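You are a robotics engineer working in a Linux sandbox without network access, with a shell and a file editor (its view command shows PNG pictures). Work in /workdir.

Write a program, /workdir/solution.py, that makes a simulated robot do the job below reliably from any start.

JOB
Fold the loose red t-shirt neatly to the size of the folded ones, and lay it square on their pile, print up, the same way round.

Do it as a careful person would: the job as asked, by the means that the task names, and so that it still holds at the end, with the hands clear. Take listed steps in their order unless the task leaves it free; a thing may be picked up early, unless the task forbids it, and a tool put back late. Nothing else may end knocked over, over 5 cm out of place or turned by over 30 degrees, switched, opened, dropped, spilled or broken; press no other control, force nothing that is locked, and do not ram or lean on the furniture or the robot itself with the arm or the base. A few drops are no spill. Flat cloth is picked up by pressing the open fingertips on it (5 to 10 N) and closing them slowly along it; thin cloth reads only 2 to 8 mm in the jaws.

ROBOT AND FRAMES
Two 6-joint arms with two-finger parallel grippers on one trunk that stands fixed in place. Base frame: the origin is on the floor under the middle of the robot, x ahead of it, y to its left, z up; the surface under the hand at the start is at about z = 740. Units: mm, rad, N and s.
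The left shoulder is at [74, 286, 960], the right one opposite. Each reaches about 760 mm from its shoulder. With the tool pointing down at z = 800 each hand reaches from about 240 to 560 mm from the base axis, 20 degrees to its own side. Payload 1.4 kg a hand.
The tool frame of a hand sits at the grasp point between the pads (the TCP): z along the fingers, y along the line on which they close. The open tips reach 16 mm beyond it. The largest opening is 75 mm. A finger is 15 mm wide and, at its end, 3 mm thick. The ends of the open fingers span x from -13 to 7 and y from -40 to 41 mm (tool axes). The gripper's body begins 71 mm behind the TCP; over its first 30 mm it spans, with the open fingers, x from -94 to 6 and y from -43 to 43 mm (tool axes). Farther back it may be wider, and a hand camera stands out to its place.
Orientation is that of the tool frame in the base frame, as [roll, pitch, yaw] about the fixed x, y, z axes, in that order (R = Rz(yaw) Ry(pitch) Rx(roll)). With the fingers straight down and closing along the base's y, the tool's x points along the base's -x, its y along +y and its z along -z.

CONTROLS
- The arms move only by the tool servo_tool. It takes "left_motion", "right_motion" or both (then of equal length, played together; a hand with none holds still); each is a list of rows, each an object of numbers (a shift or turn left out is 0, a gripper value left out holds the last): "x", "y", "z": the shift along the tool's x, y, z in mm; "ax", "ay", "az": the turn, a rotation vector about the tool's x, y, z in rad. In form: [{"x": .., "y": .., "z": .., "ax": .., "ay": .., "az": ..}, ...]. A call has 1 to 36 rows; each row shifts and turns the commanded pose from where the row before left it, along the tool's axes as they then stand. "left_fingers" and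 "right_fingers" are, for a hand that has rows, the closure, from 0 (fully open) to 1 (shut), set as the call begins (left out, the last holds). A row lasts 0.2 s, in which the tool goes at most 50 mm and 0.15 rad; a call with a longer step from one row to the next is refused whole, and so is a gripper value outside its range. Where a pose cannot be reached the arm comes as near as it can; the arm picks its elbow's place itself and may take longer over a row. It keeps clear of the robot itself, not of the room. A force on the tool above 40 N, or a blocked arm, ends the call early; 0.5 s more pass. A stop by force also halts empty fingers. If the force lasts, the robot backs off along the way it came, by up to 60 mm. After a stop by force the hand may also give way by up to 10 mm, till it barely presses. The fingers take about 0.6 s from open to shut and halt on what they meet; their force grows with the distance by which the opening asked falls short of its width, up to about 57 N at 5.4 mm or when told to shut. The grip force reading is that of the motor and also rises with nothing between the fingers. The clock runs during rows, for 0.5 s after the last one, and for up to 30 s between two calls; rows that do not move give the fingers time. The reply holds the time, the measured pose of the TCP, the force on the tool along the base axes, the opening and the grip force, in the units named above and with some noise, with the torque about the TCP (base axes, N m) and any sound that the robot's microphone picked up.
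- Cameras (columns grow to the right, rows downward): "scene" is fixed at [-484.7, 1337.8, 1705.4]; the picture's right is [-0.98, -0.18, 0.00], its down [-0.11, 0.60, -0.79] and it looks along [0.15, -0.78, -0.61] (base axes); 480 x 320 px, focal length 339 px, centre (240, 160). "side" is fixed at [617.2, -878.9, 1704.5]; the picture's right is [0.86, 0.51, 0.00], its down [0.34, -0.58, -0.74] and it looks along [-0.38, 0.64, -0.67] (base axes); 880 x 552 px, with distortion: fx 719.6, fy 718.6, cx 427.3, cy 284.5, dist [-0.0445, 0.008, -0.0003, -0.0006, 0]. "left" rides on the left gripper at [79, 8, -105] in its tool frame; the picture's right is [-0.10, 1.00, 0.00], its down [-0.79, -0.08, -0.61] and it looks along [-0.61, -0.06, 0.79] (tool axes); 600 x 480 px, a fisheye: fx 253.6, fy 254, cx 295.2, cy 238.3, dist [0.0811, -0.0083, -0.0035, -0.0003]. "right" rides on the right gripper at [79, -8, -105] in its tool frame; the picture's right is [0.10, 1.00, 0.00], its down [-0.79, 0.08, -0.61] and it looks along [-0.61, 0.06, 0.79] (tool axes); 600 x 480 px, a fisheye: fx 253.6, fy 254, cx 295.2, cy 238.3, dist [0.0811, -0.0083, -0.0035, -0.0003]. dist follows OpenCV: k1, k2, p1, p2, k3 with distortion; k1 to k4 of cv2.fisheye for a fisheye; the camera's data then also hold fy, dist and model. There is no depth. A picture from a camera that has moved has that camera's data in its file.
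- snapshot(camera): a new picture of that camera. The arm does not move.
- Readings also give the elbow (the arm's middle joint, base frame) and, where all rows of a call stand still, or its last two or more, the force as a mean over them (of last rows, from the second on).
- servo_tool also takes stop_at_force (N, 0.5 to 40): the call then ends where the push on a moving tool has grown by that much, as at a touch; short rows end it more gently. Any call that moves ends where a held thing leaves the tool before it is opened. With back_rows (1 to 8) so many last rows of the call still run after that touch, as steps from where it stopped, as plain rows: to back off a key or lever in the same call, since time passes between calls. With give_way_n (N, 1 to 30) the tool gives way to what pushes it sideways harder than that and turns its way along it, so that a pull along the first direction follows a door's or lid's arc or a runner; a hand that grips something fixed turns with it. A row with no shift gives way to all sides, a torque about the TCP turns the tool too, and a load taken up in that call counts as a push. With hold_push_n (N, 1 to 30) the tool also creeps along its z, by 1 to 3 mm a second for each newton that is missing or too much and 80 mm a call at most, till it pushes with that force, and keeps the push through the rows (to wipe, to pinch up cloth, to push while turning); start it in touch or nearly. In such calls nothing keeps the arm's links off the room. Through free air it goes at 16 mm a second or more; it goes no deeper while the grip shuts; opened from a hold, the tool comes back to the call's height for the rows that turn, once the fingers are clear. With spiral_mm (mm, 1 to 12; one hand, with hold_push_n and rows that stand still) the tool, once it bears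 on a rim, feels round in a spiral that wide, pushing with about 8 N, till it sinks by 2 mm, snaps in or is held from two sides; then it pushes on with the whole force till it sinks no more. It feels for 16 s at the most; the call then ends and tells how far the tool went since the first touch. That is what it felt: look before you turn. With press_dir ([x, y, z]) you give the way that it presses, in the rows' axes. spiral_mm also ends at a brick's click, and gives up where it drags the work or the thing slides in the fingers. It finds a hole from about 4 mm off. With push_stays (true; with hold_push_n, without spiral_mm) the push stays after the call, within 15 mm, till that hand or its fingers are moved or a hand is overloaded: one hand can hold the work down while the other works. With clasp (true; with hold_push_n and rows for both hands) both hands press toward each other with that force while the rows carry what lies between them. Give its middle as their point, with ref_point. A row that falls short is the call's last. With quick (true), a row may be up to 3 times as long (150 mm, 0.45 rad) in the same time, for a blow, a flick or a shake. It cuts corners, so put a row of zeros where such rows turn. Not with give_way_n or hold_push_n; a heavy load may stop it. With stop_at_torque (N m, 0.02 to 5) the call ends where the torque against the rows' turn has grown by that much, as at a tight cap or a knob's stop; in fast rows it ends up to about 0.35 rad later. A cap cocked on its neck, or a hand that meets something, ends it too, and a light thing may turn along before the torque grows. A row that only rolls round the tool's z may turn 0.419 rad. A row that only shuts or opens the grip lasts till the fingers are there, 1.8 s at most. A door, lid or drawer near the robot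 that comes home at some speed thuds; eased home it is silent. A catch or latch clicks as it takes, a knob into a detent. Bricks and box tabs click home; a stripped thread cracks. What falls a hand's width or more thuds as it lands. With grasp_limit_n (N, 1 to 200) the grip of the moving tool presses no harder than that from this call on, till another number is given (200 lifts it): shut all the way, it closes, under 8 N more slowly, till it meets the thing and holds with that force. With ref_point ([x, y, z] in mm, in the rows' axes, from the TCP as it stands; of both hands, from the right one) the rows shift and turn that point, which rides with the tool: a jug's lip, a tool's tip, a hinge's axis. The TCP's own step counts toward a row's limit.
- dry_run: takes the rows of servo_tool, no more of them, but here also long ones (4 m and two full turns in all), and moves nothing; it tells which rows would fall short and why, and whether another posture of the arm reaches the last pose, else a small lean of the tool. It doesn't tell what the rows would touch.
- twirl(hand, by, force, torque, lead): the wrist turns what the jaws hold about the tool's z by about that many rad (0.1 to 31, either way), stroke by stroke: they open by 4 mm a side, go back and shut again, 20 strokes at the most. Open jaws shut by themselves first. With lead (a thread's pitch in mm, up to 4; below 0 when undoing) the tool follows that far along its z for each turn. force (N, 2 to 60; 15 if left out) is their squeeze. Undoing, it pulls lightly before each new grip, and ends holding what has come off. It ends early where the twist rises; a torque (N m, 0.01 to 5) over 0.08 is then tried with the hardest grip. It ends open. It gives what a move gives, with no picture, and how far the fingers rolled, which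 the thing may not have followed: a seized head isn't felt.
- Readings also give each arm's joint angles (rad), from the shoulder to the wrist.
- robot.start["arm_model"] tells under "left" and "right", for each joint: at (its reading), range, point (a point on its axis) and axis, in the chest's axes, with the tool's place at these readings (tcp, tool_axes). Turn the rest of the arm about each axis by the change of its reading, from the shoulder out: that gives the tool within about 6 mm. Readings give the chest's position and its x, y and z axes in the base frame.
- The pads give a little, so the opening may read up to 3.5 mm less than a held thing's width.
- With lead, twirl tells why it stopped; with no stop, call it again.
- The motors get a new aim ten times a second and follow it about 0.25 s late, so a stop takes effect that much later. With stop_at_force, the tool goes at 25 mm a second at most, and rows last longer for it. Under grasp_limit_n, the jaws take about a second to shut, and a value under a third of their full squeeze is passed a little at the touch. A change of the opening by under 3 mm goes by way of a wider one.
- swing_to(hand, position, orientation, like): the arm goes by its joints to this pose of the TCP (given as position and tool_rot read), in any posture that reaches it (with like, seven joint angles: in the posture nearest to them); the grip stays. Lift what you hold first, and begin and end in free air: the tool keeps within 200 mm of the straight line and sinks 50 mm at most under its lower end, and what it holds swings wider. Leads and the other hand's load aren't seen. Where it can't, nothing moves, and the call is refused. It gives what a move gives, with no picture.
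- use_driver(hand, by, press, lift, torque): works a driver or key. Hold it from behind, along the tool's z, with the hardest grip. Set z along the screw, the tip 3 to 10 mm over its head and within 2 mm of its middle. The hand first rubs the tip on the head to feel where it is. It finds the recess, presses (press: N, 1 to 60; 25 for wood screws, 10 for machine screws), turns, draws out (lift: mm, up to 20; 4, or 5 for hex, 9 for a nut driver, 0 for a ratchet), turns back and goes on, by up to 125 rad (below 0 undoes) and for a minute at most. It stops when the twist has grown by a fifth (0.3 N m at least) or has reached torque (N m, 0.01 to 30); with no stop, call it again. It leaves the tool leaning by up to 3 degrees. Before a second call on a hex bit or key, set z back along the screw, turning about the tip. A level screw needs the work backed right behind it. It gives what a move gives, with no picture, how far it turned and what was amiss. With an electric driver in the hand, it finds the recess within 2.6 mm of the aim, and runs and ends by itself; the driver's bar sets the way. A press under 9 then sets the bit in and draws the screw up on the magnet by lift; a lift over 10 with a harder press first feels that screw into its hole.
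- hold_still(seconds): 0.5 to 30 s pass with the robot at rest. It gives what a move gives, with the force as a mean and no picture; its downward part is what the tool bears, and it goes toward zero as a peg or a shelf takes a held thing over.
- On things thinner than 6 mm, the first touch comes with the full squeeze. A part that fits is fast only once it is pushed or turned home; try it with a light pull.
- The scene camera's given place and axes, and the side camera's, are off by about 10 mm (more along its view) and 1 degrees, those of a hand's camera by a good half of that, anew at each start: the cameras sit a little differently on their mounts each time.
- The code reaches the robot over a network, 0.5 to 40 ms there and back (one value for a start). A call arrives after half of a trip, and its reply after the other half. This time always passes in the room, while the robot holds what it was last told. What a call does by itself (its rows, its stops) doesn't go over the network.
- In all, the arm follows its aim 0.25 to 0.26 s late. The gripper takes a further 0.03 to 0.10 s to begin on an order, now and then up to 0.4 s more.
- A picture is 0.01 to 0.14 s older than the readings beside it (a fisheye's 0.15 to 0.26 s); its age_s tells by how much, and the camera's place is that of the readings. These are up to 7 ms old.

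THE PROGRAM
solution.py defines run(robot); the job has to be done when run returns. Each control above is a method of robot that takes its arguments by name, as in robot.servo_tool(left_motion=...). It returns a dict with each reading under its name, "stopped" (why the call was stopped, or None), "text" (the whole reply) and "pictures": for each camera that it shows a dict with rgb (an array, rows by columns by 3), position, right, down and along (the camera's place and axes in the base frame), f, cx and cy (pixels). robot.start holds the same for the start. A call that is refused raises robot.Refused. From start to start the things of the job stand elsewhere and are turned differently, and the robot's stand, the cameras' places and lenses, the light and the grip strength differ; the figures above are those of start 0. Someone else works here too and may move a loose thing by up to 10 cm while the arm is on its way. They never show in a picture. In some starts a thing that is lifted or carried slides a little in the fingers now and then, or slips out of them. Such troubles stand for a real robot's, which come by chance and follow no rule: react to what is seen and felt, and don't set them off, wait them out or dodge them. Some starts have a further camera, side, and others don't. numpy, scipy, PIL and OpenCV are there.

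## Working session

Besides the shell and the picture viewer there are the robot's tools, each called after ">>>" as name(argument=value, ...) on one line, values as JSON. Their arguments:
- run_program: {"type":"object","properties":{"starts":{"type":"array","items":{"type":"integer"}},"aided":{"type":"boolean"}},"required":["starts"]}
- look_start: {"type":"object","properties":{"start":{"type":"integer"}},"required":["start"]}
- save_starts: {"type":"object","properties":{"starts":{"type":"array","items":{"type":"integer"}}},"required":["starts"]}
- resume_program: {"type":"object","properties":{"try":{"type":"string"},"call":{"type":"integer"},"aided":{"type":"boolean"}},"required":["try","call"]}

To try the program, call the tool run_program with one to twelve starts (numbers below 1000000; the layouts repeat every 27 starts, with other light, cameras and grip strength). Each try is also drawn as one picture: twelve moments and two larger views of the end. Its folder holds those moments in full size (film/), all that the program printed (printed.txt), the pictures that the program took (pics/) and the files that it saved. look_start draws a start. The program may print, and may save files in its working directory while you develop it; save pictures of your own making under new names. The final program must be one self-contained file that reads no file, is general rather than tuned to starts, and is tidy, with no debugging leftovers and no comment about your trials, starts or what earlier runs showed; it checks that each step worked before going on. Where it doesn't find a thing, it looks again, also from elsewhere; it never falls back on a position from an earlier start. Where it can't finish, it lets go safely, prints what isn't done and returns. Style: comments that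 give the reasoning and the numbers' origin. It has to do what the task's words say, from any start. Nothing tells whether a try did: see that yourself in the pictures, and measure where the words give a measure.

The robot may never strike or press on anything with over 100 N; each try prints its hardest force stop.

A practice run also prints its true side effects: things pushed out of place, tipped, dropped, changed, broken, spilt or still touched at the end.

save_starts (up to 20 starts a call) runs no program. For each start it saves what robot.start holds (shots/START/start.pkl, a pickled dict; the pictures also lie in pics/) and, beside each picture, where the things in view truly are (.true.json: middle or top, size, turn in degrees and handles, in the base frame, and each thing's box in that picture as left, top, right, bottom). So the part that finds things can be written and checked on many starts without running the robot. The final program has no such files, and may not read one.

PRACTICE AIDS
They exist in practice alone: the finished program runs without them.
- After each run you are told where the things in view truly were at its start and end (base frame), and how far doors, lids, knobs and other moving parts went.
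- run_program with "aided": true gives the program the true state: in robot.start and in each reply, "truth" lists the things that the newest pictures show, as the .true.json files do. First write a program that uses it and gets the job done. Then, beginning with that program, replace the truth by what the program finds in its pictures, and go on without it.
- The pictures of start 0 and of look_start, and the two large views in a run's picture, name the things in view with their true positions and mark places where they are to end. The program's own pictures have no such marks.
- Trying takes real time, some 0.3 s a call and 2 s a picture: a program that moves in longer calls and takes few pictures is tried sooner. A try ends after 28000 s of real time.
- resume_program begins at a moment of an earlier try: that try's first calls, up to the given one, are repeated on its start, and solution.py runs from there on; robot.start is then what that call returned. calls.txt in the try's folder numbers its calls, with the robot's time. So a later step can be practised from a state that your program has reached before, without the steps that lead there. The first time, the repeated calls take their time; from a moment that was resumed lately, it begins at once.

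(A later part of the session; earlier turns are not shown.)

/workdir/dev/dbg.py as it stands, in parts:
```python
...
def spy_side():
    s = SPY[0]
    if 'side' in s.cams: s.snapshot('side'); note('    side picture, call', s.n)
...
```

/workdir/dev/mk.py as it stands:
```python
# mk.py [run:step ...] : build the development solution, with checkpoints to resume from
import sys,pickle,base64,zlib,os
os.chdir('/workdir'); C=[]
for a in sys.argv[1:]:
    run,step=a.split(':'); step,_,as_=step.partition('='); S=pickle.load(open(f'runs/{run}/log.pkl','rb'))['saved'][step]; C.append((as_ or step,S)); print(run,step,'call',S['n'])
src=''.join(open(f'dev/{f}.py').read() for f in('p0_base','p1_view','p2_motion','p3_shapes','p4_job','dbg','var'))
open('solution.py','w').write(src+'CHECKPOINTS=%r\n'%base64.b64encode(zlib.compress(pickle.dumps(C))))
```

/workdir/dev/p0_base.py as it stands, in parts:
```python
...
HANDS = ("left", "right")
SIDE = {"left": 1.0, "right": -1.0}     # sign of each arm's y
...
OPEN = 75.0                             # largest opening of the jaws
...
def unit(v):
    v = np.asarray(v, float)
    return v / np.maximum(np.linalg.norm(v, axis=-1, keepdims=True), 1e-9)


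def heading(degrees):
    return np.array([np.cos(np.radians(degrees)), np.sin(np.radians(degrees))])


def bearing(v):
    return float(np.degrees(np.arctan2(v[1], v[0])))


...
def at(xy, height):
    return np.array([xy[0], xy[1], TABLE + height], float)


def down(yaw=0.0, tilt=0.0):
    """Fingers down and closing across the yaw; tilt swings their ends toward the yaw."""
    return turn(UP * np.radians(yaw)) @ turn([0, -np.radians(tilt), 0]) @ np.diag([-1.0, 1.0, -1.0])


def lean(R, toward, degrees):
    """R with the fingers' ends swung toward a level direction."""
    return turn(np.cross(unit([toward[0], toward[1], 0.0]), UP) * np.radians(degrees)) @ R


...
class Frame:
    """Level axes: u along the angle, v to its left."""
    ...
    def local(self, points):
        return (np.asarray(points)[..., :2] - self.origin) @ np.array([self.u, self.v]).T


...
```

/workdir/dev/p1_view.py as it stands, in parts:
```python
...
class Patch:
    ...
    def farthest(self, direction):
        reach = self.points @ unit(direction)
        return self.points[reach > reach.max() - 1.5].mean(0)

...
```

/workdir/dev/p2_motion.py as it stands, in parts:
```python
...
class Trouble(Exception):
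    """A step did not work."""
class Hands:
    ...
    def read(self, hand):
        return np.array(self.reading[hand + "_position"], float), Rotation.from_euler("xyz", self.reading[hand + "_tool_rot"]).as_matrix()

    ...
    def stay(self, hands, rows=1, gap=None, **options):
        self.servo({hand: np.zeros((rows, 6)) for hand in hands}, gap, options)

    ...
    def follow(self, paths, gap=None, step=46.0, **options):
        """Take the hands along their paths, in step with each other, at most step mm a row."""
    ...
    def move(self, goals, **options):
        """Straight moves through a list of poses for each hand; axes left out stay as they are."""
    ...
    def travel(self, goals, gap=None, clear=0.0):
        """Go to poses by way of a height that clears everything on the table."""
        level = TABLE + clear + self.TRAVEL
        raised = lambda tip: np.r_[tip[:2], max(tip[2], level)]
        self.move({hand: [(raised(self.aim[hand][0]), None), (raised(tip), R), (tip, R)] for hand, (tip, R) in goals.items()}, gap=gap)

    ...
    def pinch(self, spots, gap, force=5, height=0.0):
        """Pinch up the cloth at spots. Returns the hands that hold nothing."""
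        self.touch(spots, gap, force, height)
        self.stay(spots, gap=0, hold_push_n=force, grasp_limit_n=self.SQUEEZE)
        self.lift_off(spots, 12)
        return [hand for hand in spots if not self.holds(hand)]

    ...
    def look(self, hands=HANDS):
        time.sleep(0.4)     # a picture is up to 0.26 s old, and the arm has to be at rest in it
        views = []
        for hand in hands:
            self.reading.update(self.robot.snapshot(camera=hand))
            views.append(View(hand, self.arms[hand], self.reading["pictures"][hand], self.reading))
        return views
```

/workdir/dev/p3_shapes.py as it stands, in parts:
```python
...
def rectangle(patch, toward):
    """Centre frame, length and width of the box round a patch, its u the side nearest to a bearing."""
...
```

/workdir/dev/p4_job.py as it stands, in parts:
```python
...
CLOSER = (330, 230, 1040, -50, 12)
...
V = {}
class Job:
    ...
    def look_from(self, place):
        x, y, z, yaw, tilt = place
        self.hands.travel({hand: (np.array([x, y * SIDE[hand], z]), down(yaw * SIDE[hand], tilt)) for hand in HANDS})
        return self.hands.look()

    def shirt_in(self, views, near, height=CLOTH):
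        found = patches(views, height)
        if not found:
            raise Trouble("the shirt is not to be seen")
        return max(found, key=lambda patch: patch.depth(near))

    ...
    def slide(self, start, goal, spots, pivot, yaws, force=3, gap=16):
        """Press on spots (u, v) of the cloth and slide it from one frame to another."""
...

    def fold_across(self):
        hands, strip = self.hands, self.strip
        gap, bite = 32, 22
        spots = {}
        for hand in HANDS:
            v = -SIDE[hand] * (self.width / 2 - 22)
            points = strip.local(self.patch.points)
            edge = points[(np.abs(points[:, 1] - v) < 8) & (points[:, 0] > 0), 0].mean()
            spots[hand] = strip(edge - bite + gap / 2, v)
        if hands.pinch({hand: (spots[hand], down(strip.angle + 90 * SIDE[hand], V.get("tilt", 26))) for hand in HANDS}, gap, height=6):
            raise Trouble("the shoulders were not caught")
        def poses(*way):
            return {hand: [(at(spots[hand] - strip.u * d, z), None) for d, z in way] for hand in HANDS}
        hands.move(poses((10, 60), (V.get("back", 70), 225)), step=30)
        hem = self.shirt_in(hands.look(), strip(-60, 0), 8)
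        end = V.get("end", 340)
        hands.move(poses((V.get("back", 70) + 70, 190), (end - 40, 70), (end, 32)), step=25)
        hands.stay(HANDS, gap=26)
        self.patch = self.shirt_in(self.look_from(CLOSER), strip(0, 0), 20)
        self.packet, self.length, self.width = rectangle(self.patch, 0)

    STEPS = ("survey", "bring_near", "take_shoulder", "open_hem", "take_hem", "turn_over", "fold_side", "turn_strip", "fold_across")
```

>>> run_program(starts=[0,7,10], aided=true)

```text
start 0: the program ran to its end; ended at 134 s after 117 calls; force stops 0; side effects: none; picture: runs/011_start0/film.png
truly, at the start (base frame, mm): red t-shirt middle [416.0, -30.0, 744.0], its own corners (two of the hem, then the upper outer ends) [[177.0, 99.0, 756.0], [415.0, -131.0, 749.0], [579.0, -242.0, 743.0], [469.0, 28.0, 748.0]], the middle of its top edge [601.0, 24.0, 742.0], 82% lying open; red tape gun middle [355.0, 385.0, 769.0], turned 0.0 degrees; folded red t-shirt middle [400.0, -462.0, 771.0], turned -73.0 degrees; folded red t-shirt middle [409.0, -451.0, 750.0], turned -75.0 degrees
truly, at the end (base frame, mm): red t-shirt middle [440.0, 6.0, 746.0], its own corners (two of the hem, then the upper outer ends) [[673.0, 81.0, 753.0], [652.0, 2.0, 753.0], [311.0, 63.0, 746.0], [354.0, -38.0, 761.0]], the middle of its top edge [244.0, -4.0, 742.0], 54% lying open; red tape gun middle [355.0, 385.0, 769.0], turned 0.0 degrees; folded red t-shirt middle [400.0, -462.0, 771.0], turned -73.0 degrees; folded red t-shirt middle [409.0, -451.0, 750.0], turned -75.0 degrees
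truly, parts that move: brown carton right wall turns from 90 (shut) to 0 (open) degrees: 2 at the start, 2 to 2 on the way, 2 at the end; brown carton right bottom flap turns from 90 (shut) to 0 (open) degrees: -0 at the start, -0 to -0 on the way, -0 at the end; brown carton right top flap turns from 90 (shut) to 0 (open) degrees: -0 at the start, -0 to -0 on the way, -0 at the end; brown carton back wall turns from 90 (shut) to 0 (open) degrees: 178 at the start, 178 to 178 on the way, 178 at the end; brown carton back bottom flap turns from 90 (shut) to 0 (open) degrees: 0 at the start, 0 to 0 on the way, 0 at the end; brown carton back top flap turns from 90 (shut) to 0 (open) degrees: 0 at the start, 0 to 0 on the way, 0 at the end
fold_across Traceback (most recent call last):
  File "solution.py", line 945, in run
    getattr(job, step)()
    ~~~~~~~~~~~~~~~~~~^^
  File "solution.py", line 858, in fold_across
    raise Trouble("the shoulders were not caught")
<run_path>.Trouble: the shoulders were not caught

start 7: the program ran to its end; ended at 138 s after 120 calls; force stops 0; side effects: none; picture: runs/011_start7/film.png
truly, at the start (base frame, mm): red t-shirt middle [378.0, -34.0, 744.0], its own corners (two of the hem, then the upper outer ends) [[235.0, 197.0, 756.0], [327.0, -121.0, 749.0], [416.0, -299.0, 743.0], [454.0, -9.0, 749.0]], the middle of its top edge [567.0, -78.0, 742.0], 81% lying open; folded red t-shirt middle [399.0, -470.0, 771.0], turned -94.0 degrees; folded red t-shirt middle [409.0, -471.0, 750.0], turned -97.0 degrees; red tape gun middle [356.0, 385.0, 769.0], turned 0.0 degrees
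truly, at the end (base frame, mm): red t-shirt middle [427.0, 0.0, 746.0], its own corners (two of the hem, then the upper outer ends) [[658.0, 89.0, 753.0], [644.0, -6.0, 746.0], [297.0, 49.0, 745.0], [340.0, -38.0, 759.0]], the middle of its top edge [232.0, -22.0, 742.0], 55% lying open; red tape gun middle [356.0, 385.0, 769.0], turned 0.0 degrees; folded red t-shirt middle [399.0, -470.0, 771.0], turned -94.0 degrees; folded red t-shirt middle [409.0, -471.0, 750.0], turned -97.0 degrees
truly, parts that move: brown carton right wall turns from 90 (shut) to 0 (open) degrees: 2 at the start, 2 to 2 on the way, 2 at the end; brown carton right bottom flap turns from 90 (shut) to 0 (open) degrees: -0 at the start, -0 to -0 on the way, -0 at the end; brown carton right top flap turns from 90 (shut) to 0 (open) degrees: -0 at the start, -0 to -0 on the way, -0 at the end; brown carton back wall turns from 90 (shut) to 0 (open) degrees: 178 at the start, 178 to 178 on the way, 178 at the end; brown carton back bottom flap turns from 90 (shut) to 0 (open) degrees: 0 at the start, 0 to 0 on the way, 0 at the end; brown carton back top flap turns from 90 (shut) to 0 (open) degrees: 0 at the start, 0 to 0 on the way, 0 at the end
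fold_across Traceback (most recent call last):
  File "solution.py", line 945, in run
    getattr(job, step)()
    ~~~~~~~~~~~~~~~~~~^^
  File "solution.py", line 858, in fold_across
    raise Trouble("the shoulders were not caught")
<run_path>.Trouble: the shoulders were not caught

start 10: the program ran to its end; ended at 70 s after 61 calls; force stops 0; side effects: none; picture: runs/011_start10/film.png
truly, at the start (base frame, mm): red t-shirt middle [509.0, -50.0, 744.0], its own corners (two of the hem, then the upper outer ends) [[292.0, 113.0, 756.0], [492.0, -150.0, 750.0], [639.0, -285.0, 743.0], [571.0, 0.0, 749.0]], the middle of its top edge [701.0, -25.0, 742.0], 82% lying open; folded red t-shirt middle [394.0, -468.0, 771.0], turned -80.0 degrees; folded red t-shirt middle [405.0, -456.0, 750.0], turned -82.0 degrees; red tape gun middle [406.0, 385.0, 769.0], turned 0.0 degrees
truly, at the end (base frame, mm): red t-shirt middle [491.0, -4.0, 745.0], its own corners (two of the hem, then the upper outer ends) [[514.0, 267.0, 754.0], [404.0, -44.0, 751.0], [369.0, -231.0, 742.0], [558.0, -30.0, 748.0]], the middle of its top edge [605.0, -153.0, 742.0], 76% lying open; red tape gun middle [406.0, 385.0, 769.0], turned 0.0 degrees; folded red t-shirt middle [394.0, -468.0, 771.0], turned -80.0 degrees; folded red t-shirt middle [405.0, -456.0, 750.0], turned -82.0 degrees
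truly, parts that move: brown carton right bottom flap turns from 90 (shut) to 0 (open) degrees: -0 at the start, -0 to -0 on the way, -0 at the end; brown carton right wall turns from 90 (shut) to 0 (open) degrees: 2 at the start, 2 to 2 on the way, 2 at the end; brown carton back bottom flap turns from 90 (shut) to 0 (open) degrees: 0 at the start, 0 to 0 on the way, 0 at the end; brown carton back wall turns from 90 (shut) to 0 (open) degrees: 178 at the start, 178 to 178 on the way, 178 at the end; brown carton right top flap turns from 90 (shut) to 0 (open) degrees: -0 at the start, -0 to -0 on the way, -0 at the end
open_hem Traceback (most recent call last):
  File "solution.py", line 945, in run
    getattr(job, step)()
    ~~~~~~~~~~~~~~~~~~^^
  File "solution.py", line 772, in open_hem
    hands.wipe(track, 2, stops=(0.5, 1.0))
    ~~~~~~~~~~^^^^^^^^^^^^^^^^^^^^^^^^^^^^
  File "solution.py", line 589, in wipe
    self.follow(paths, step=step, hold_push_n=force)
    ~~~~~~~~~~~^^^^^^^^^^^^^^^^^^^^^^^^^^^^^^^^^^^^^
  File "solution.py", line 516, in follow
    self.servo(rows, gap, options)
    ~~~~~~~~~~^^^^^^^^^^^^^^^^^^^^
  File "solution.py", line 483, in servo
    raise Trouble("a move was cut short: %s" % (self.reading["stopped"] or "out of reach"))
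<run_path>.Trouble: a move was cut short: out of reach
```

```bash
cd /workdir; python3 dev/show.py a 5 1.9 '(bring_near|open_hem|turn_over|fold_side|turn_strip).*last' 011_start0 011_start7 011_start10; sed -n '/== bring/,$p' runs/011_start0/trace.txt | grep -v TRUTH | cut -c1-190; tail -22 runs/011_start10/trace.txt | grep -A1 open_hem | cut -c1-300 | head
```

```text
== bring_near after call 27
 28 t= 28.7 r=  56 bring_near.slide.touch.travel | l n10 [270  58  23] off[ 5 -2  6] F[-1  1  0] g16.3 | r n10 [ 542 -138   19] off[-2 -4  3] F[-1  0  1] g16.0 
 29 t= 29.4 r=  57 bring_near.slide.touch.settle | l n1 [264  61  14] off[ 3 -1  4] F[ 1 -1  1] g16.3 | r n1 [ 548 -134   17] off[ 2 -3  5] F[-2 -1  0] g16.0 
 30 t= 30.1 r=  59 bring_near.slide.touch.settle | l n1 [264  61  13] off[2 0 4] F[0 0 1] g16.3 | r n1 [ 544 -134   10] off[ 2 -3  1] F[1 0 1] g16.0 
 31 t= 32.2 r=  70 bring_near.slide.touch.stay.stay | l n8 [265  59   3] off[ 4 -2 -7] F[0 0 4] g16.0 | r n8 [ 546 -133    4] off[ 4 -2 -5] F[-2 -1  2] g16.0 
 32 t= 33.4 r=  84 bring_near.slide.wipe | l n3 [300  92   2] off[-4 -7 -7] F[-2  0  4] g16.0 | r n3 [ 541 -147    4] off[12  8 -5] F[1 0 2] g16.0 
 33 t= 35.1 r=  99 bring_near.slide.wipe | l n6 [395 147   2] off[-6 -6 -7] F[-3 -1  3] g16.0 | r n6 [ 506 -178    3] off[18  8 -5] F[4 1 5] g16.0 
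 34 t= 37.1 r= 116 bring_near.slide.wipe | l n7 [527 171   4] off[-4 -6 -5] F[-4  0  2] g16.3 | r n7 [ 446 -166    3] off[19  1 -5] F[2 0 5] g16.0 
 35 t= 38.0 r= 123 bring_near.slide.lift_off | l n2 [525 175  19] off[ -6  -3 -10] F[-3  1  0] g16.3 | r n2 [ 427 -170   19] off[ 1 -2 -8] F[ 0  0 -1] g16.0 
 36 t= 40.3 r= 125 bring_near.look_from.travel | l n9 [338 232 302] off[8 2 2] F[0 0 0] g16.3 | r n9 [ 332 -227  298] off[ 3  4 -1] F[0 0 0] g16.0 
    {'shirt': ([615.0, -161.0], -54.7), 'front': 112.0, 'free': [-347.0, 329.0]}
== take_shoulder after call 38
 39 t= 43.4 r= 131 take_shoulder.pinch.touch.travel | r n10 [ 520 -190   29] off[ 5  3 13] F[-1  0  1] g29.8 
 40 t= 44.1 r= 131 take_shoulder.pinch.touch.settle | r n1 [ 513 -193   13] off[ 4  3 10] F[ 0 -1  1] g29.8 
 41 t= 46.2 r= 140 take_shoulder.pinch.touch.stay.stay | r n8 [ 514 -193    2] off[5 3 0] F[-2  1  5] g29.8 
 43 t= 49.1 r= 159 take_shoulder.pinch.stay.stay | r n1 [ 518 -193    2] off[ 8  3 -1] F[-2  1  4] g3.5 
 44 t= 49.8 r= 163 take_shoulder.pinch.lift_off | r n1 [ 512 -195    4] off[ 3  1 -9] F[0 0 1] g3.5 
    {'shirt': ([615.0, -161.0], -54.7), 'front': 112.0, 'free': [-347.0, 329.0]}
== open_hem after call 44
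 45 t= 51.2 r= 171 open_hem | r n4 [ 513 -192   11] off[-2  2  2] F[-3  0  0] g3.5 
 46 t= 53.8 r= 184 open_hem.touch.travel | l n10 [434 -55  33] off[10  0 16] F[2 0 1] g30.1 
 47 t= 54.5 r= 188 open_hem.touch.settle | l n1 [426 -53   9] off[10  1  8] F[ 3 -2  0] g30.1 
 48 t= 55.2 r= 191 open_hem.touch.settle | l n1 [425 -53   9] off[10  2  4] F[ 2 -1  1] g30.1 
 49 t= 55.9 r= 195 open_hem.touch.settle | l n1 [422 -53   9] off[9 4 0] F[0 2 0] g30.1 
 50 t= 58.0 r= 206 open_hem.touch.stay.stay | l n8 [423 -55   7] off[ 9  2 -2] F[-3  4  3] g30.1 
 51 t= 59.7 r= 225 open_hem.wipe | l n6 [361  12   6] off[ 28 -23  -3] F[ 3 -3  2] g30.1 
 52 t= 61.8 r= 253 open_hem.wipe | l n8 [237 149   5] off[ 8 -5 -5] F[ 1 -1 -1] g30.1 
 53 t= 62.7 r= 263 open_hem.lift_off | l n2 [235 152  43] off[ 7 -2  9] F[-1  0 -1] g30.1 
 54 t= 64.7 r= 286 open_hem | l n6 [399  86 231] off[ 2 -1  1] F[-2  2 -2] g30.1 | r n6 [ 511 -192    5] off[-3  2 -6] F[2 2 0] g3.5 
    {'shirt': ([615.0, -164.0], -55.8), 'front': 112.0, 'free': [-347.0, 329.0]}
== take_hem after call 55
 56 t= 66.8 r= 310 take_hem.pinch.touch.travel | l n6 [302 115  23] off[ 9 -2  6] F[-1  1  0] g30.1 
 57 t= 67.6 r= 317 take_hem.pinch.touch.settle | l n1 [294 117  14] off[ 8 -2  5] F[ 0 -1  1] g30.1 
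 58 t= 69.7 r= 333 take_hem.pinch.touch.stay.stay | l n8 [294 116   2] off[ 8 -2 -8] F[0 1 6] g30.1 
 60 t= 72.5 r= 352 take_hem.pinch.stay.stay | l n1 [293 116   2] off[ 7 -3 -8] F[0 0 6] g2.9 
 61 t= 73.2 r= 356 take_hem.pinch.lift_off | l n1 [289 120   9] off[ 3  1 -4] F[ 0  0 -1] g2.9 
    {'shirt': ([615.0, -164.0], -55.8), 'front': 112.0, 'free': [-347.0, 329.0]}
== turn_over after call 61
 62 t= 76.8 r= 381 turn_over | l n15 [226 190 370] off[ 1 -4 -2] F[ 0 -1 -1] g2.9 | r n15 [ 223 -191  365] off[-2  3 -7] F[-1  0 -2] g3.5 
 63 t= 81.2 r= 411 turn_over | l n19 [610 188  22] off[ 0 -6  8] F[-3  1  2] g2.6 | r n19 [ 605 -190   16] off[-5  4  2] F[-3  0  0] g3.5 
 64 t= 82.0 r= 418 turn_over.settle | l n1 [614 193  12] off[ 4 -7 11] F[-2  0  0] g2.6 | r n1 [ 614 -192    7] off[-1  6  1] F[2 1 3] g3.5 
 67 t= 83.4 r= 433 turn_over.stay.stay | l n1 [615 193  10] off[ 5 -7  8] F[0 0 4] g25.6 | r n1 [ 619 -193   10] off[4 5 4] F[2 2 2] g26.2 
    side picture, call 70
 71 t= 86.4 r= 449 turn_over.look_from.travel | l n10 [335 230 301] off[5 0 1] F[0 0 0] g25.6 | r n10 [ 332 -229  296] off[ 2  1 -4] F[ 0 -1  0] g26.6 
    {'shirt': ([542.0, -206.0], -94.4), 'front': 112.0, 'free': [-347.0, 329.0]}
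== fold_side after call 73
 74 t= 89.1 r= 455 fold_side.pinch.touch.travel | l n8 [408 209  24] off[ 5 -3  7] F[0 0 1] g31.7 | r n8 [293 -92  20] off[0 4 3] F[-1  0  0] g32.6 
 75 t= 89.8 r= 459 fold_side.pinch.touch.settle | l n1 [403 211  15] off[ 5 -4  7] F[0 0 0] g31.7 | r n1 [291 -95  13] off[-1  4  2] F[0 1 0] g32.6 
 76 t= 91.9 r= 469 fold_side.pinch.touch.stay.stay | l n8 [403 211   1] off[ 5 -4 -8] F[-2 -1  5] g31.7 | r n8 [292 -94   4] off[-1  5 -7] F[-2  1  6] g32.3 
 79 t= 95.1 r= 494 fold_side.pinch.stay.stay | l n1 [409 212   1] off[10 -4 -8] F[-1  0  7] g2.2 | r n1 [298 -93   4] off[ 5  6 -8] F[-1 -1  7] g2.2 
 80 t= 95.8 r= 501 fold_side.pinch.lift_off | l n1 [400 216   6] off[ 2  0 -7] F[0 0 0] g2.2 | r n1 [291 -99  11] off[-1  0 -4] F[ 0  0 -1] g2.2 
 81 t= 99.0 r= 523 fold_side | l n13 [446 210  25] off[-2 -3  5] F[-2  0  0] g2.2 | r n13 [555 -92  26] off[-4  3  6] F[1 0 0] g2.2 
 82 t= 99.7 r= 531 fold_side.settle | l n1 [448 213  21] off[-2 -3  5] F[-2  0  1] g2.2 | r n1 [560 -95  19] off[-4  2  5] F[-1  1  0] g2.2 
 85 t=101.0 r= 546 fold_side.stay.stay | l n1 [449 213  20] off[-2 -2  4] F[-1 -1  0] g26.2 | r n1 [560 -96  20] off[-3  1  6] F[-2  0  0] g26.2 
    side picture, call 88
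 89 t=103.8 r= 560 fold_side.look_from.travel | l n9 [330 227 296] off[ 1 -4 -4] F[-1  0 -2] g26.2 | r n9 [ 332 -227  300] off[2 3 0] F[2 1 2] g26.2 
    {'shirt': ([542.0, -206.0], -94.4), 'front': 112.0, 'free': [-347.0, 329.0], 'strip': ([527.0, 7.0], -88.9), 'length': 442.6, 'width': 199.4}
== turn_strip after call 91
 92 t=107.4 r= 566 turn_strip.slide.touch.travel | l n10 [464 112  28] off[ 4 -4 11] F[ 0 -1  1] g16.0 | r n10 [ 592 -104   24] off[-2 -1  8] F[-1 -1  0] g15.7 
 93 t=108.1 r= 569 turn_strip.slide.touch.settle | l n1 [459 114  16] off[ 3 -5 11] F[-1  0  1] g16.0 | r n1 [ 593 -103   13] off[-3 -1  6] F[-4 -2  0] g15.7 
 94 t=110.2 r= 586 turn_strip.slide.touch.stay.stay | l n8 [459 114   5] off[ 3 -5  0] F[-1  0  3] g16.0 | r n8 [601 -99   9] off[5 2 2] F[-4 -2  3] g15.7 
 95 t=111.8 r= 602 turn_strip.slide.wipe | l n4 [474 124   4] off[ -6 -10   0] F[-3  0  4] g16.0 | r n4 [ 555 -113    7] off[17  8  0] F[3 1 3] g15.7 
 96 t=113.5 r= 619 turn_strip.slide.wipe | l n6 [522 132   5] off[-12  -2   1] F[-2 -1  8] g16.0 | r n6 [ 455 -120    5] off[24  6 -2] F[3 0 6] g15.7 
 97 t=115.8 r= 643 turn_strip.slide.wipe | l n7 [580  67  10] off[1 0 6] F[-6  3  4] g16.0 | r n7 [345 -63   6] off[23  7  0] F[3 0 6] g15.7 
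 98 t=116.9 r= 651 turn_strip.slide.lift_off | l n2 [576  69  23] off[ -3   1 -12] F[ 5 -2  0] g16.0 | r n2 [326 -70  26] off[ 5  1 -5] F[ 1 -1  0] g15.7 
 99 t=119.7 r= 655 turn_strip.look_from.travel | l n11 [333 226 300] off[ 3 -4  0] F[ 0 -1  0] g16.0 | r n11 [ 327 -227  295] off[-3  3 -4] F[-1  0 -1] g15.7 
    {'shirt': ([542.0, -206.0], -94.4), 'front': 112.0, 'free': [-347.0, 329.0], 'strip': ([467.0, 10.0], 183.0), 'length': 427.9, 'width': 195.1}
== fold_across after call 101
102 t=122.4 r= 660 fold_across.pinch.touch.travel | l n8 [279  71  32] off[ 6 -5  9] F[0 0 1] g32.0 | r n8 [264 -73  28] off[1 4 5] F[ 0 -1  1] g31.7 
103 t=123.2 r= 664 fold_across.pinch.touch.settle | l n1 [273  75  21] off[ 6 -5  8] F[1 0 0] g32.0 | r n1 [262 -76  20] off[0 4 4] F[0 1 1] g31.7 
104 t=125.3 r= 678 fold_across.pinch.touch.stay.stay | l n8 [272  67   8] off[  5 -13  -5] F[-1  2  5] g32.0 | r n8 [262 -69   9] off[ 1 10 -6] F[-2 -2  7] g31.7 
107 t=128.8 r= 706 fold_across.pinch.stay.stay | l n1 [277  62   8] off[ 10 -17  -5] F[-1  2  6] g0.0 | r n1 [266 -63   9] off[ 4 16 -6] F[ 0 -2  8] g3.2 
108 t=129.5 r= 712 fold_across.pinch.lift_off | l n1 [266  70  16] off[ 0 -9 -4] F[ 0  0 -1] g0.0 | r n1 [259 -71  19] off[-3  9 -2] F[ 0 -1 -1] g3.2 
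Traceback (most recent call last):
  File "solution.py", line 945, in run
    getattr(job, step)()
    ~~~~~~~~~~~~~~~~~~^^
  File "solution.py", line 858, in fold_across
    raise Trouble("the shoulders were not caught")
<run_path>.Trouble: the shoulders were not caught

111 t=131.2 r= 725 stay.stay | l n1 [266  70  16] off[ 0  0 -3] F[ 1  0 -2] g40.0 | r n1 [259 -71  19] off[ 0  0 -2] F[ 0  0 -1] g40.3 
    side picture, call 114
115 t=133.8 r= 736 look_from.travel | l n8 [331 224 300] off[ 1 -6  0] F[-1  0 -1] g40.0 | r n8 [ 327 -226  298] off[-3  4 -2] F[-2  0 -2] g40.3 
 51 t= 58.8 r= 235 open_hem.touch.stay.stay | l n8 [426 -79   6] off[11  0  2] F[-2  2  3] g50.2 
 52 t= 59.9 r= 247 open_hem.wipe | l n7 [420 -71   5] off[ 97 -92  -2] F[-3  3  2] g50.2  left hand out of reach, approached as far as the arm can: row 2 (row 2: the arm would meet the robot's body; short by 19.0 mm and 0.087 rad)
Traceback (most recent call last):
--
  File "solution.py", line 772, in open_hem
    hands.wipe(track, 2, stops=(0.5, 1.0))
```

View /workdir/view/a.png

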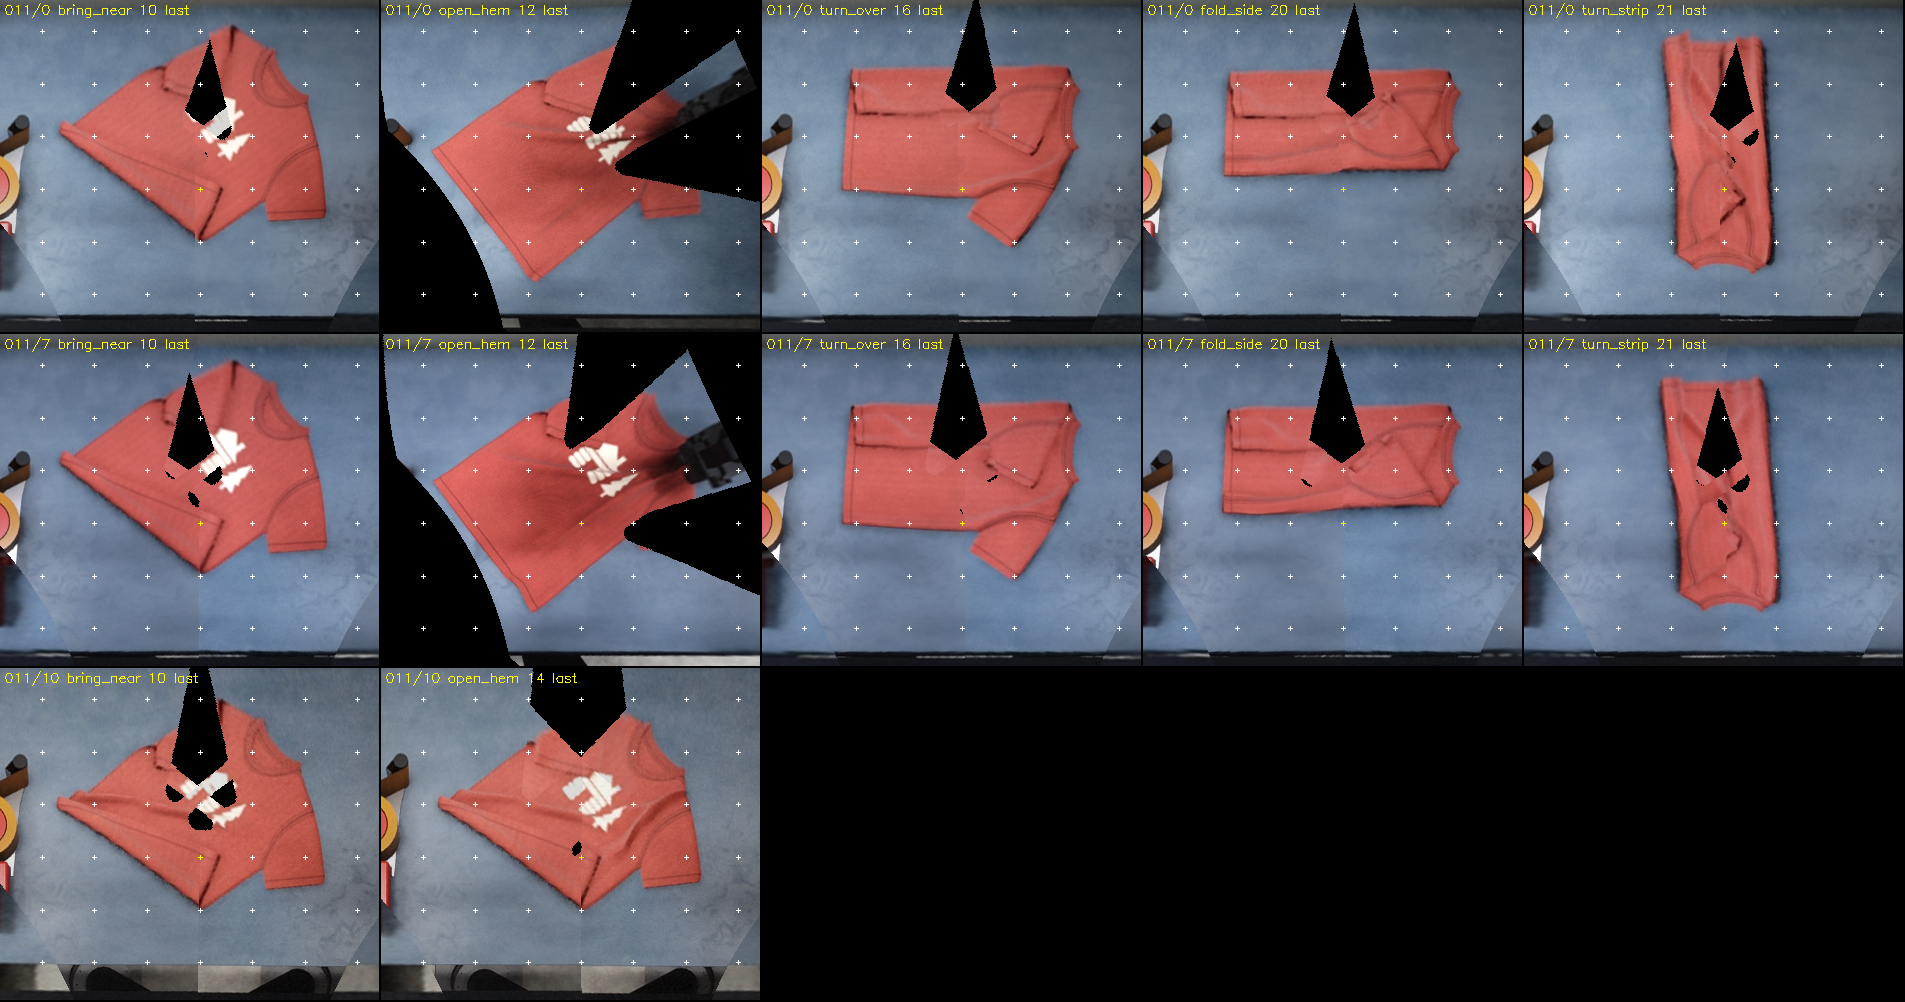

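```bash
cd /workdir; RAW=1 CROP=170,110,430,330 python3 dev/show.py a 4 0.6 'fold_across 2[23]' 011_start0 011_start7; grep fold_across runs/011_start7/trace.txt | cut -c1-190; sed -n '/== open_hem/,/== take_hem/p' runs/011_start7/trace.txt | cut -c1-150 | grep -v TRUTH;  grep 'TRUTH' runs/011_start0/trace.txt | tail -3
```

```text
== fold_across after call 104
105 t=126.4 r= 690 fold_across.pinch.touch.travel | l n8 [276  67  34] off[ 8 -4 11] F[-1  0  1] g32.4 | r n8 [256 -88  31] off[3 3 8] F[1 0 1] g32.0 
106 t=127.2 r= 693 fold_across.pinch.touch.settle | l n1 [268  70  22] off[ 7 -5 11] F[0 0 1] g32.4 | r n1 [252 -90  20] off[1 3 7] F[0 0 2] g32.0 
107 t=129.3 r= 705 fold_across.pinch.touch.stay.stay | l n8 [267  63   8] off[  6 -12  -3] F[-2  1  4] g32.4 | r n8 [252 -84  10] off[ 2  9 -3] F[ 0 -1  5] g32.0 
110 t=132.6 r= 731 fold_across.pinch.stay.stay | l n1 [273  57   8] off[ 12 -17  -3] F[0 1 5] g0.0 | r n1 [258 -77  10] off[ 7 15 -3] F[ 0 -2  6] g2.9 
111 t=133.4 r= 735 fold_across.pinch.lift_off | l n1 [264  65  17] off[  3 -10  -2] F[ 1  0 -1] g0.0 | r n1 [249 -87  20] off[-2  6 -2] F[0 0 0] g2.9 
  File "solution.py", line 858, in fold_across
== open_hem after call 45
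 46 t= 53.7 r= 183 open_hem | r n4 [ 515 -195   13] off[-1  0  4] F[-4  1  1] g3.2 
 47 t= 56.3 r= 199 open_hem.touch.travel | l n10 [444 -38  23] off[ 8 11  7] F[-4  3 -1] g70.2 
 48 t= 57.0 r= 205 open_hem.touch.settle | l n1 [438 -49  19] off[ 9 10 11] F[-2  2  0] g70.2 
 49 t= 57.7 r= 211 open_hem.touch.settle | l n1 [440 -53  18] off[12  6 14] F[1 0 1] g70.2 
 50 t= 58.5 r= 219 open_hem.touch.settle | l n1 [437 -51   8] off[12  5  8] F[ 2 -2  1] g70.2 
 51 t= 60.6 r= 236 open_hem.touch.stay.stay | l n8 [436 -51   7] off[12  5  7] F[0 0 3] g70.2 
 52 t= 62.4 r= 257 open_hem.wipe | l n6 [365  29   5] off[ 21 -11   6] F[ 4 -5  5] g70.2 
 53 t= 64.5 r= 286 open_hem.wipe | l n8 [270 148   5] off[16 -5  6] F[ 2 -2  2] g70.2 
 54 t= 65.5 r= 298 open_hem.lift_off | l n2 [263 157  43] off[10  4  8] F[1 0 0] g70.2 
 55 t= 67.3 r= 319 open_hem | l n6 [401  86 234] off[1 1 4] F[-1  0  0] g70.2 | r n6 [ 512 -195    5] off[-3  0 -7] F[ 1 -1  1] g3.2 
    {'shirt': ([617.0, -166.0], -56.1), 'front': 154.0, 'free': [-375.0, 325.1]}
== take_hem after call 56
    TRUTH ('own_corners', [[399.0, 229.0, 742.0], [539.0, 202.0, 751.0], [467.0, -141.0, 750.0], [297.0, -106.0, 741.0]]) ('neck', [531.0, -209.0, 742.0]) ('top_z', 760.0)
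    TRUTH ('own_corners', [[452.0, 226.0, 754.0], [531.0, 205.0, 752.0], [461.0, -139.0, 747.0], [561.0, -99.0, 762.0]]) ('neck', [526.0, -205.0, 742.0]) ('top_z', 765.0)
    TRUTH ('own_corners', [[682.0, 84.0, 753.0], [658.0, 8.0, 753.0], [324.0, 63.0, 747.0], [365.0, -38.0, 764.0]]) ('neck', [254.0, -1.0, 742.0]) ('top_z', 766.0)
```

View /workdir/view/a.png

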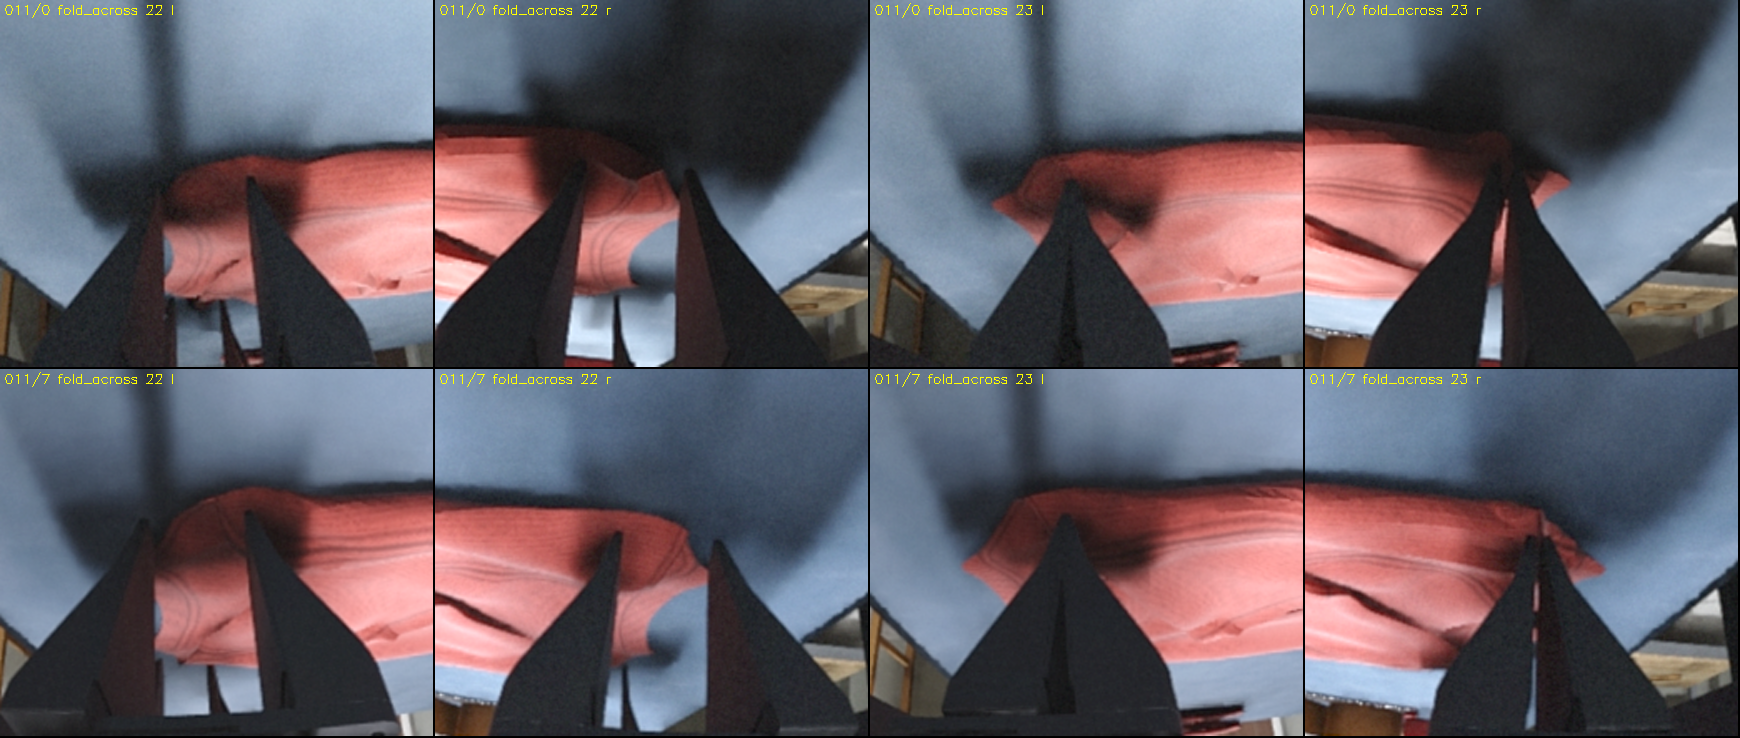

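```bash
cd /workdir; python3 - <<'EOF'
s=open('dev/p4_job.py').read()
a=s.index('    def fold_across(self):')
s=s[:a]+'''    def fold_across(self):
        hands, strip = self.hands, self.strip
        gap, bite, tilt = V.get("g3", 36), V.get("bite3", 25), 22
        spots = {}
        for hand in HANDS:
            v = -SIDE[hand] * (self.width / 2 - 14)
            points = strip.local(self.patch.points)
            edge = points[(np.abs(np.abs(points[:, 1] - v) - 8) < 4) & (points[:, 0] > 0), 0].mean()
            spots[hand] = strip(edge - bite + gap / 2, v)
        tools = {hand: down(strip.angle + 90 * SIDE[hand], tilt) for hand in HANDS}
        if hands.pinch({hand: (spots[hand], lean(tools[hand], -strip.u, V.get("scoop", 14))) for hand in HANDS}, gap, height=6):
            raise Trouble("the shoulders were not caught")
        def poses(*way):
            return {hand: [(at(spots[hand] - strip.u * d, z), lean(tools[hand], -strip.u, a)) for d, z, a in way] for hand in HANDS}
        back = V.get("back", 70)
        hands.move(poses((10, 60, 10), (back, 225, 0)), step=30)
        hem = self.shirt_in(hands.look(), strip(-60, 0), 8)
        spy_side()
        end = V.get("end", 340)
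        hands.move(poses((back + 80, 190, -10), (end - 50, 70, -15), (end, 30, -15)), step=25)
        hands.stay(HANDS, gap=26)
        self.patch = self.shirt_in(self.look_from(CLOSER), strip(0, 0), 20)
        self.packet, self.length, self.width = rectangle(self.patch, 0)

    # ---- onto the pile

    def look_down(self, centre, height):
        """Two pictures of the right hand from nearly straight over a spot."""
        hands, views = self.hands, []
        outward = bearing(centre - hands.arms["right"].base)
        for yaw in (outward + 65, outward - 65):
            hands.travel({"right": (at(centre + 20 * heading(yaw), height + 215), down(yaw))}, gap=OPEN)
            views += hands.look(["right"])
        return self.shirt_in(views, centre, height)

    def find_pile(self):
        patch = self.look_down(np.array([self.pile_patch.centre[0], self.free[0] - 110]), 38)
        self.pile, *size = rectangle(patch, 0)
        self.pile_size = tuple(size)

    def route(self, t):
        """The packet's frame on its way onto the pile, and the corner it is drawn by."""
        corner = -np.array([self.length, self.width]) / 2
        diagonal, swing, run = bearing(-corner), V.get("swing", 40), V.get("run", 310)
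        axle = -corner / 3
        rest = np.linspace(0, 1 - t, 30)
        offset = np.mean([heading(self.pile.angle + diagonal + swing * r) for r in rest], 0) * run * (1 - t)
        angle = self.pile.angle + swing * (1 - t)
        return Frame(Frame(self.pile(*axle) + offset, angle)(*-axle), angle)

    def line_up(self):
        goal = self.route(0.0)
        self.slide(self.packet, goal, {"left": (-40, 70), "right": (-10, -70)}, (0, 0), {"left": -25, "right": 0})
        self.patch = self.shirt_in(self.look_from(CLOSER), goal.origin, 20)
        self.packet, self.length, self.width = rectangle(self.patch, goal.angle)

    def put_on_pile(self):
        hands, packet = self.hands, self.packet
        inward = unit(packet.u + packet.v)
        gap, bite = 46, 34
        spot = self.patch.farthest(-inward) + (bite - gap / 2) * inward
        if hands.pinch({"right": (spot, lean(down(bearing(inward) - 90), inward, 16))}, gap, height=8):
            raise Trouble("the packet was not caught")
        held = packet.local(spot)
        def pose(t, z):
            frame = self.route(t)
            inward = unit(frame.u + frame.v)
            return at(frame(*held), z), lean(down(bearing(inward) - 90), inward, 35)
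        hands.move({"right": [(at(spot, 66), None)]}, step=20)
        hands.look()
        for ts in np.linspace(0, 1, 13)[1:].reshape(3, 4):
            hands.follow({"right": [pose(t, 66 if t < 1 else 58) for t in ts]}, step=18)
            hands.look(); spy_side()
        hands.stay(["right"], gap=36)
        hands.move({"right": [(hands.aim["right"][0] + np.r_[-25 * unit(self.pile.u + self.pile.v), 30], None)]})
        self.patch = self.look_down(self.pile.origin, 50)

    STEPS = ("survey", "bring_near", "take_shoulder", "open_hem", "take_hem", "turn_over", "fold_side", "turn_strip", "fold_across",
             "find_pile", "put_on_pile")
'''
s=s.replace('''    def line_up(self):
        goal = self.route(0.0)
        self.slide(self.packet, goal, {"left": (-40, 70), "right": (-10, -70)}, (0, 0), {"left": -25, "right": 0})''','''    def line_up(self):
        goal = self.route(0.0)
        self.slide(self.packet, goal, {"right": (0, 0)}, (0, 0), {"right": 0}, gap=OPEN)''').replace('"find_pile", "put_on_pile"','"find_pile", "line_up", "put_on_pile"')
open('dev/p4_job.py','w').write(s)
EOF
cat > dev/var.py <<'EOF'
PEEK = True; UNTIL = 'find_pile'
VARIANTS = {0: dict(), 7: dict(scoop=22, back=130, end=400)}
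EOF
python3 dev/mk.py 011_start0:fold_across 011_start7:fold_across
```

```text
011_start0 fold_across call 101
011_start7 fold_across call 104
```

>>> resume_program(try="011_start0", call=101, aided=true)

```text
start 0: the program ran to its end; ended at 134 s after 16 calls; force stops 0; side effects: none; picture: runs/012_start0/film.png
truly, at the start (base frame, mm): red t-shirt middle [416.0, -30.0, 744.0], its own corners (two of the hem, then the upper outer ends) [[177.0, 99.0, 756.0], [415.0, -131.0, 749.0], [579.0, -242.0, 743.0], [469.0, 28.0, 748.0]], the middle of its top edge [601.0, 24.0, 742.0], 82% lying open; red tape gun middle [355.0, 385.0, 769.0], turned 0.0 degrees; folded red t-shirt middle [400.0, -462.0, 771.0], turned -73.0 degrees; folded red t-shirt middle [409.0, -451.0, 750.0], turned -75.0 degrees
truly, at the end (base frame, mm): red t-shirt middle [449.0, 5.0, 747.0], its own corners (two of the hem, then the upper outer ends) [[679.0, 84.0, 753.0], [657.0, 6.0, 753.0], [322.0, 61.0, 746.0], [364.0, -41.0, 763.0]], the middle of its top edge [254.0, -4.0, 742.0], 53% lying open; red tape gun middle [355.0, 385.0, 769.0], turned 0.0 degrees; folded red t-shirt middle [400.0, -462.0, 771.0], turned -73.0 degrees; folded red t-shirt middle [409.0, -451.0, 750.0], turned -75.0 degrees
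truly, parts that move: brown carton right wall turns from 90 (shut) to 0 (open) degrees: 2 at the start, 2 to 2 on the way, 2 at the end; brown carton right bottom flap turns from 90 (shut) to 0 (open) degrees: -0 at the start, -0 to -0 on the way, -0 at the end; brown carton back wall turns from 90 (shut) to 0 (open) degrees: 178 at the start, 178 to 178 on the way, 178 at the end; brown carton back bottom flap turns from 90 (shut) to 0 (open) degrees: 0 at the start, 0 to 0 on the way, 0 at the end; brown carton back top flap turns from 90 (shut) to 0 (open) degrees: 0 at the start, 0 to 0 on the way, 0 at the end
fold_across Traceback (most recent call last):
  File "solution.py", line 1002, in run
    getattr(job, step)()
    ~~~~~~~~~~~~~~~~~~^^
  File "solution.py", line 859, in fold_across
    raise Trouble("the shoulders were not caught")
<run_path>.Trouble: the shoulders were not caught
```

>>> resume_program(try="011_start7", call=104, aided=true)

```text
start 7: the program ran to its end; ended at 137 s after 16 calls; force stops 0; side effects: none; picture: runs/013_start7/film.png
truly, at the start (base frame, mm): red t-shirt middle [378.0, -34.0, 744.0], its own corners (two of the hem, then the upper outer ends) [[235.0, 197.0, 756.0], [327.0, -121.0, 749.0], [416.0, -299.0, 743.0], [454.0, -9.0, 749.0]], the middle of its top edge [567.0, -78.0, 742.0], 81% lying open; folded red t-shirt middle [399.0, -470.0, 771.0], turned -94.0 degrees; folded red t-shirt middle [409.0, -471.0, 750.0], turned -97.0 degrees; red tape gun middle [356.0, 385.0, 769.0], turned 0.0 degrees
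truly, at the end (base frame, mm): red t-shirt middle [448.0, 4.0, 746.0], its own corners (two of the hem, then the upper outer ends) [[671.0, 97.0, 752.0], [656.0, 3.0, 746.0], [326.0, 54.0, 745.0], [363.0, -34.0, 759.0]], the middle of its top edge [256.0, -9.0, 742.0], 53% lying open; red tape gun middle [356.0, 385.0, 769.0], turned 0.0 degrees; folded red t-shirt middle [399.0, -470.0, 771.0], turned -94.0 degrees; folded red t-shirt middle [409.0, -471.0, 750.0], turned -97.0 degrees
truly, parts that move: brown carton right wall turns from 90 (shut) to 0 (open) degrees: 2 at the start, 2 to 2 on the way, 2 at the end; brown carton right bottom flap turns from 90 (shut) to 0 (open) degrees: -0 at the start, -0 to -0 on the way, -0 at the end; brown carton back wall turns from 90 (shut) to 0 (open) degrees: 178 at the start, 178 to 178 on the way, 178 at the end; brown carton back bottom flap turns from 90 (shut) to 0 (open) degrees: 0 at the start, 0 to 0 on the way, 0 at the end; brown carton back top flap turns from 90 (shut) to 0 (open) degrees: 0 at the start, 0 to 0 on the way, 0 at the end
fold_across Traceback (most recent call last):
  File "solution.py", line 1002, in run
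    getattr(job, step)()
    ~~~~~~~~~~~~~~~~~~^^
  File "solution.py", line 859, in fold_across
    raise Trouble("the shoulders were not caught")
<run_path>.Trouble: the shoulders were not caught
```

```bash
cd /workdir; ls runs | tail -3
```

```text
011_start7
012_start0
013_start7
```

```bash
cd /workdir; RAW=1 CROP=170,110,430,330 python3 dev/show.py a 4 0.7 'fold_across [12]' 012_start0 013_start7; for r in 012_start0 013_start7; do head -9 runs/$r/trace.txt | cut -c1-200; done; cat runs/012_start0/calls.txt | tail -18 | head -5
```

```text
resumed fold_across 0 ['stopped', 'text', 'clock', 'left_position', 'left_tool_rot', 'left_force', 'left_wrist_torque', 'left_finger_gap', 'left_finger_force', 'left_joint angles', 'left_elbow', 'righ
layout 0 {}
== fold_across after call 101
102 t=122.3 r=   5 fold_across.pinch.touch.travel | l n8 [375  84  33] off[ 6 -5 10] F[0 0 1] g35.8 | r n8 [307 -79  28] off[1 3 5] F[0 0 1] g35.8 
103 t=123.0 r=  13 fold_across.pinch.touch.settle | l n1 [369  88  20] off[ 5 -5  8] F[1 0 0] g35.8 | r n1 [305 -82  20] off[0 3 4] F[0 1 1] g35.8 
104 t=125.1 r=  42 fold_across.pinch.touch.stay.stay | l n8 [368  86   8] off[ 4 -6 -4] F[-1  3  7] g35.8 | r n8 [306 -79  12] off[ 1  6 -4] F[-1 -2  6] g35.8 
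107 t=128.8 r=  90 fold_across.pinch.stay.stay | l n1 [368  82   4] off[  4 -11  -8] F[-2  2  7] g0.0 | r n1 [312 -72   8] off[ 7 12 -7] F[-1 -2  4] g2.6 
108 t=129.5 r= 100 fold_across.pinch.lift_off | l n1 [364  85  14] off[ 0 -8 -2] F[ 1  0 -1] g0.0 | r n1 [305 -78  18] off[ 0  7 -2] F[-1  1 -2] g2.6 
Traceback (most recent call last):
resumed fold_across 7 ['stopped', 'text', 'clock', 'left_position', 'left_tool_rot', 'left_force', 'left_wrist_torque', 'left_finger_gap', 'left_finger_force', 'left_joint angles', 'left_elbow', 'righ
layout 7 {'scoop': 22, 'back': 130, 'end': 400}
== fold_across after call 104
105 t=126.4 r=   3 fold_across.pinch.touch.travel | l n8 [349  79  34] off[ 7 -5 11] F[0 0 1] g36.4 | r n8 [294 -91  31] off[0 4 9] F[-1  0  1] g36.0 
106 t=127.1 r=   7 fold_across.pinch.touch.settle | l n1 [341  83  21] off[ 6 -6 10] F[0 0 1] g36.4 | r n1 [292 -94  19] off[-1  5  6] F[0 0 1] g36.0 
107 t=129.2 r=  21 fold_across.pinch.touch.stay.stay | l n8 [342  82  10] off[ 7 -7 -1] F[-4  3  8] g36.4 | r n8 [296 -90  15] off[2 8 2] F[-1 -1  5] g36.0 
110 t=131.9 r=  46 fold_across.pinch.stay.stay | l n1 [346  78   3] off[ 10 -11  -7] F[-2  1  4] g0.4 | r n1 [298 -88   8] off[ 5 10 -5] F[-1 -1  3] g0.0 
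111 t=132.6 r=  51 fold_across.pinch.lift_off | l n1 [343  80  19] off[  8 -10   4] F[ 0  0 -1] g0.4 | r n1 [293 -95  22] off[0 4 2] F[0 1 0] g0.0 
Traceback (most recent call last):
100 120.1 s snapshot
101 120.1 s snapshot
102 122.3 s servo_tool
103 123.0 s servo_tool
104 125.1 s servo_tool
```

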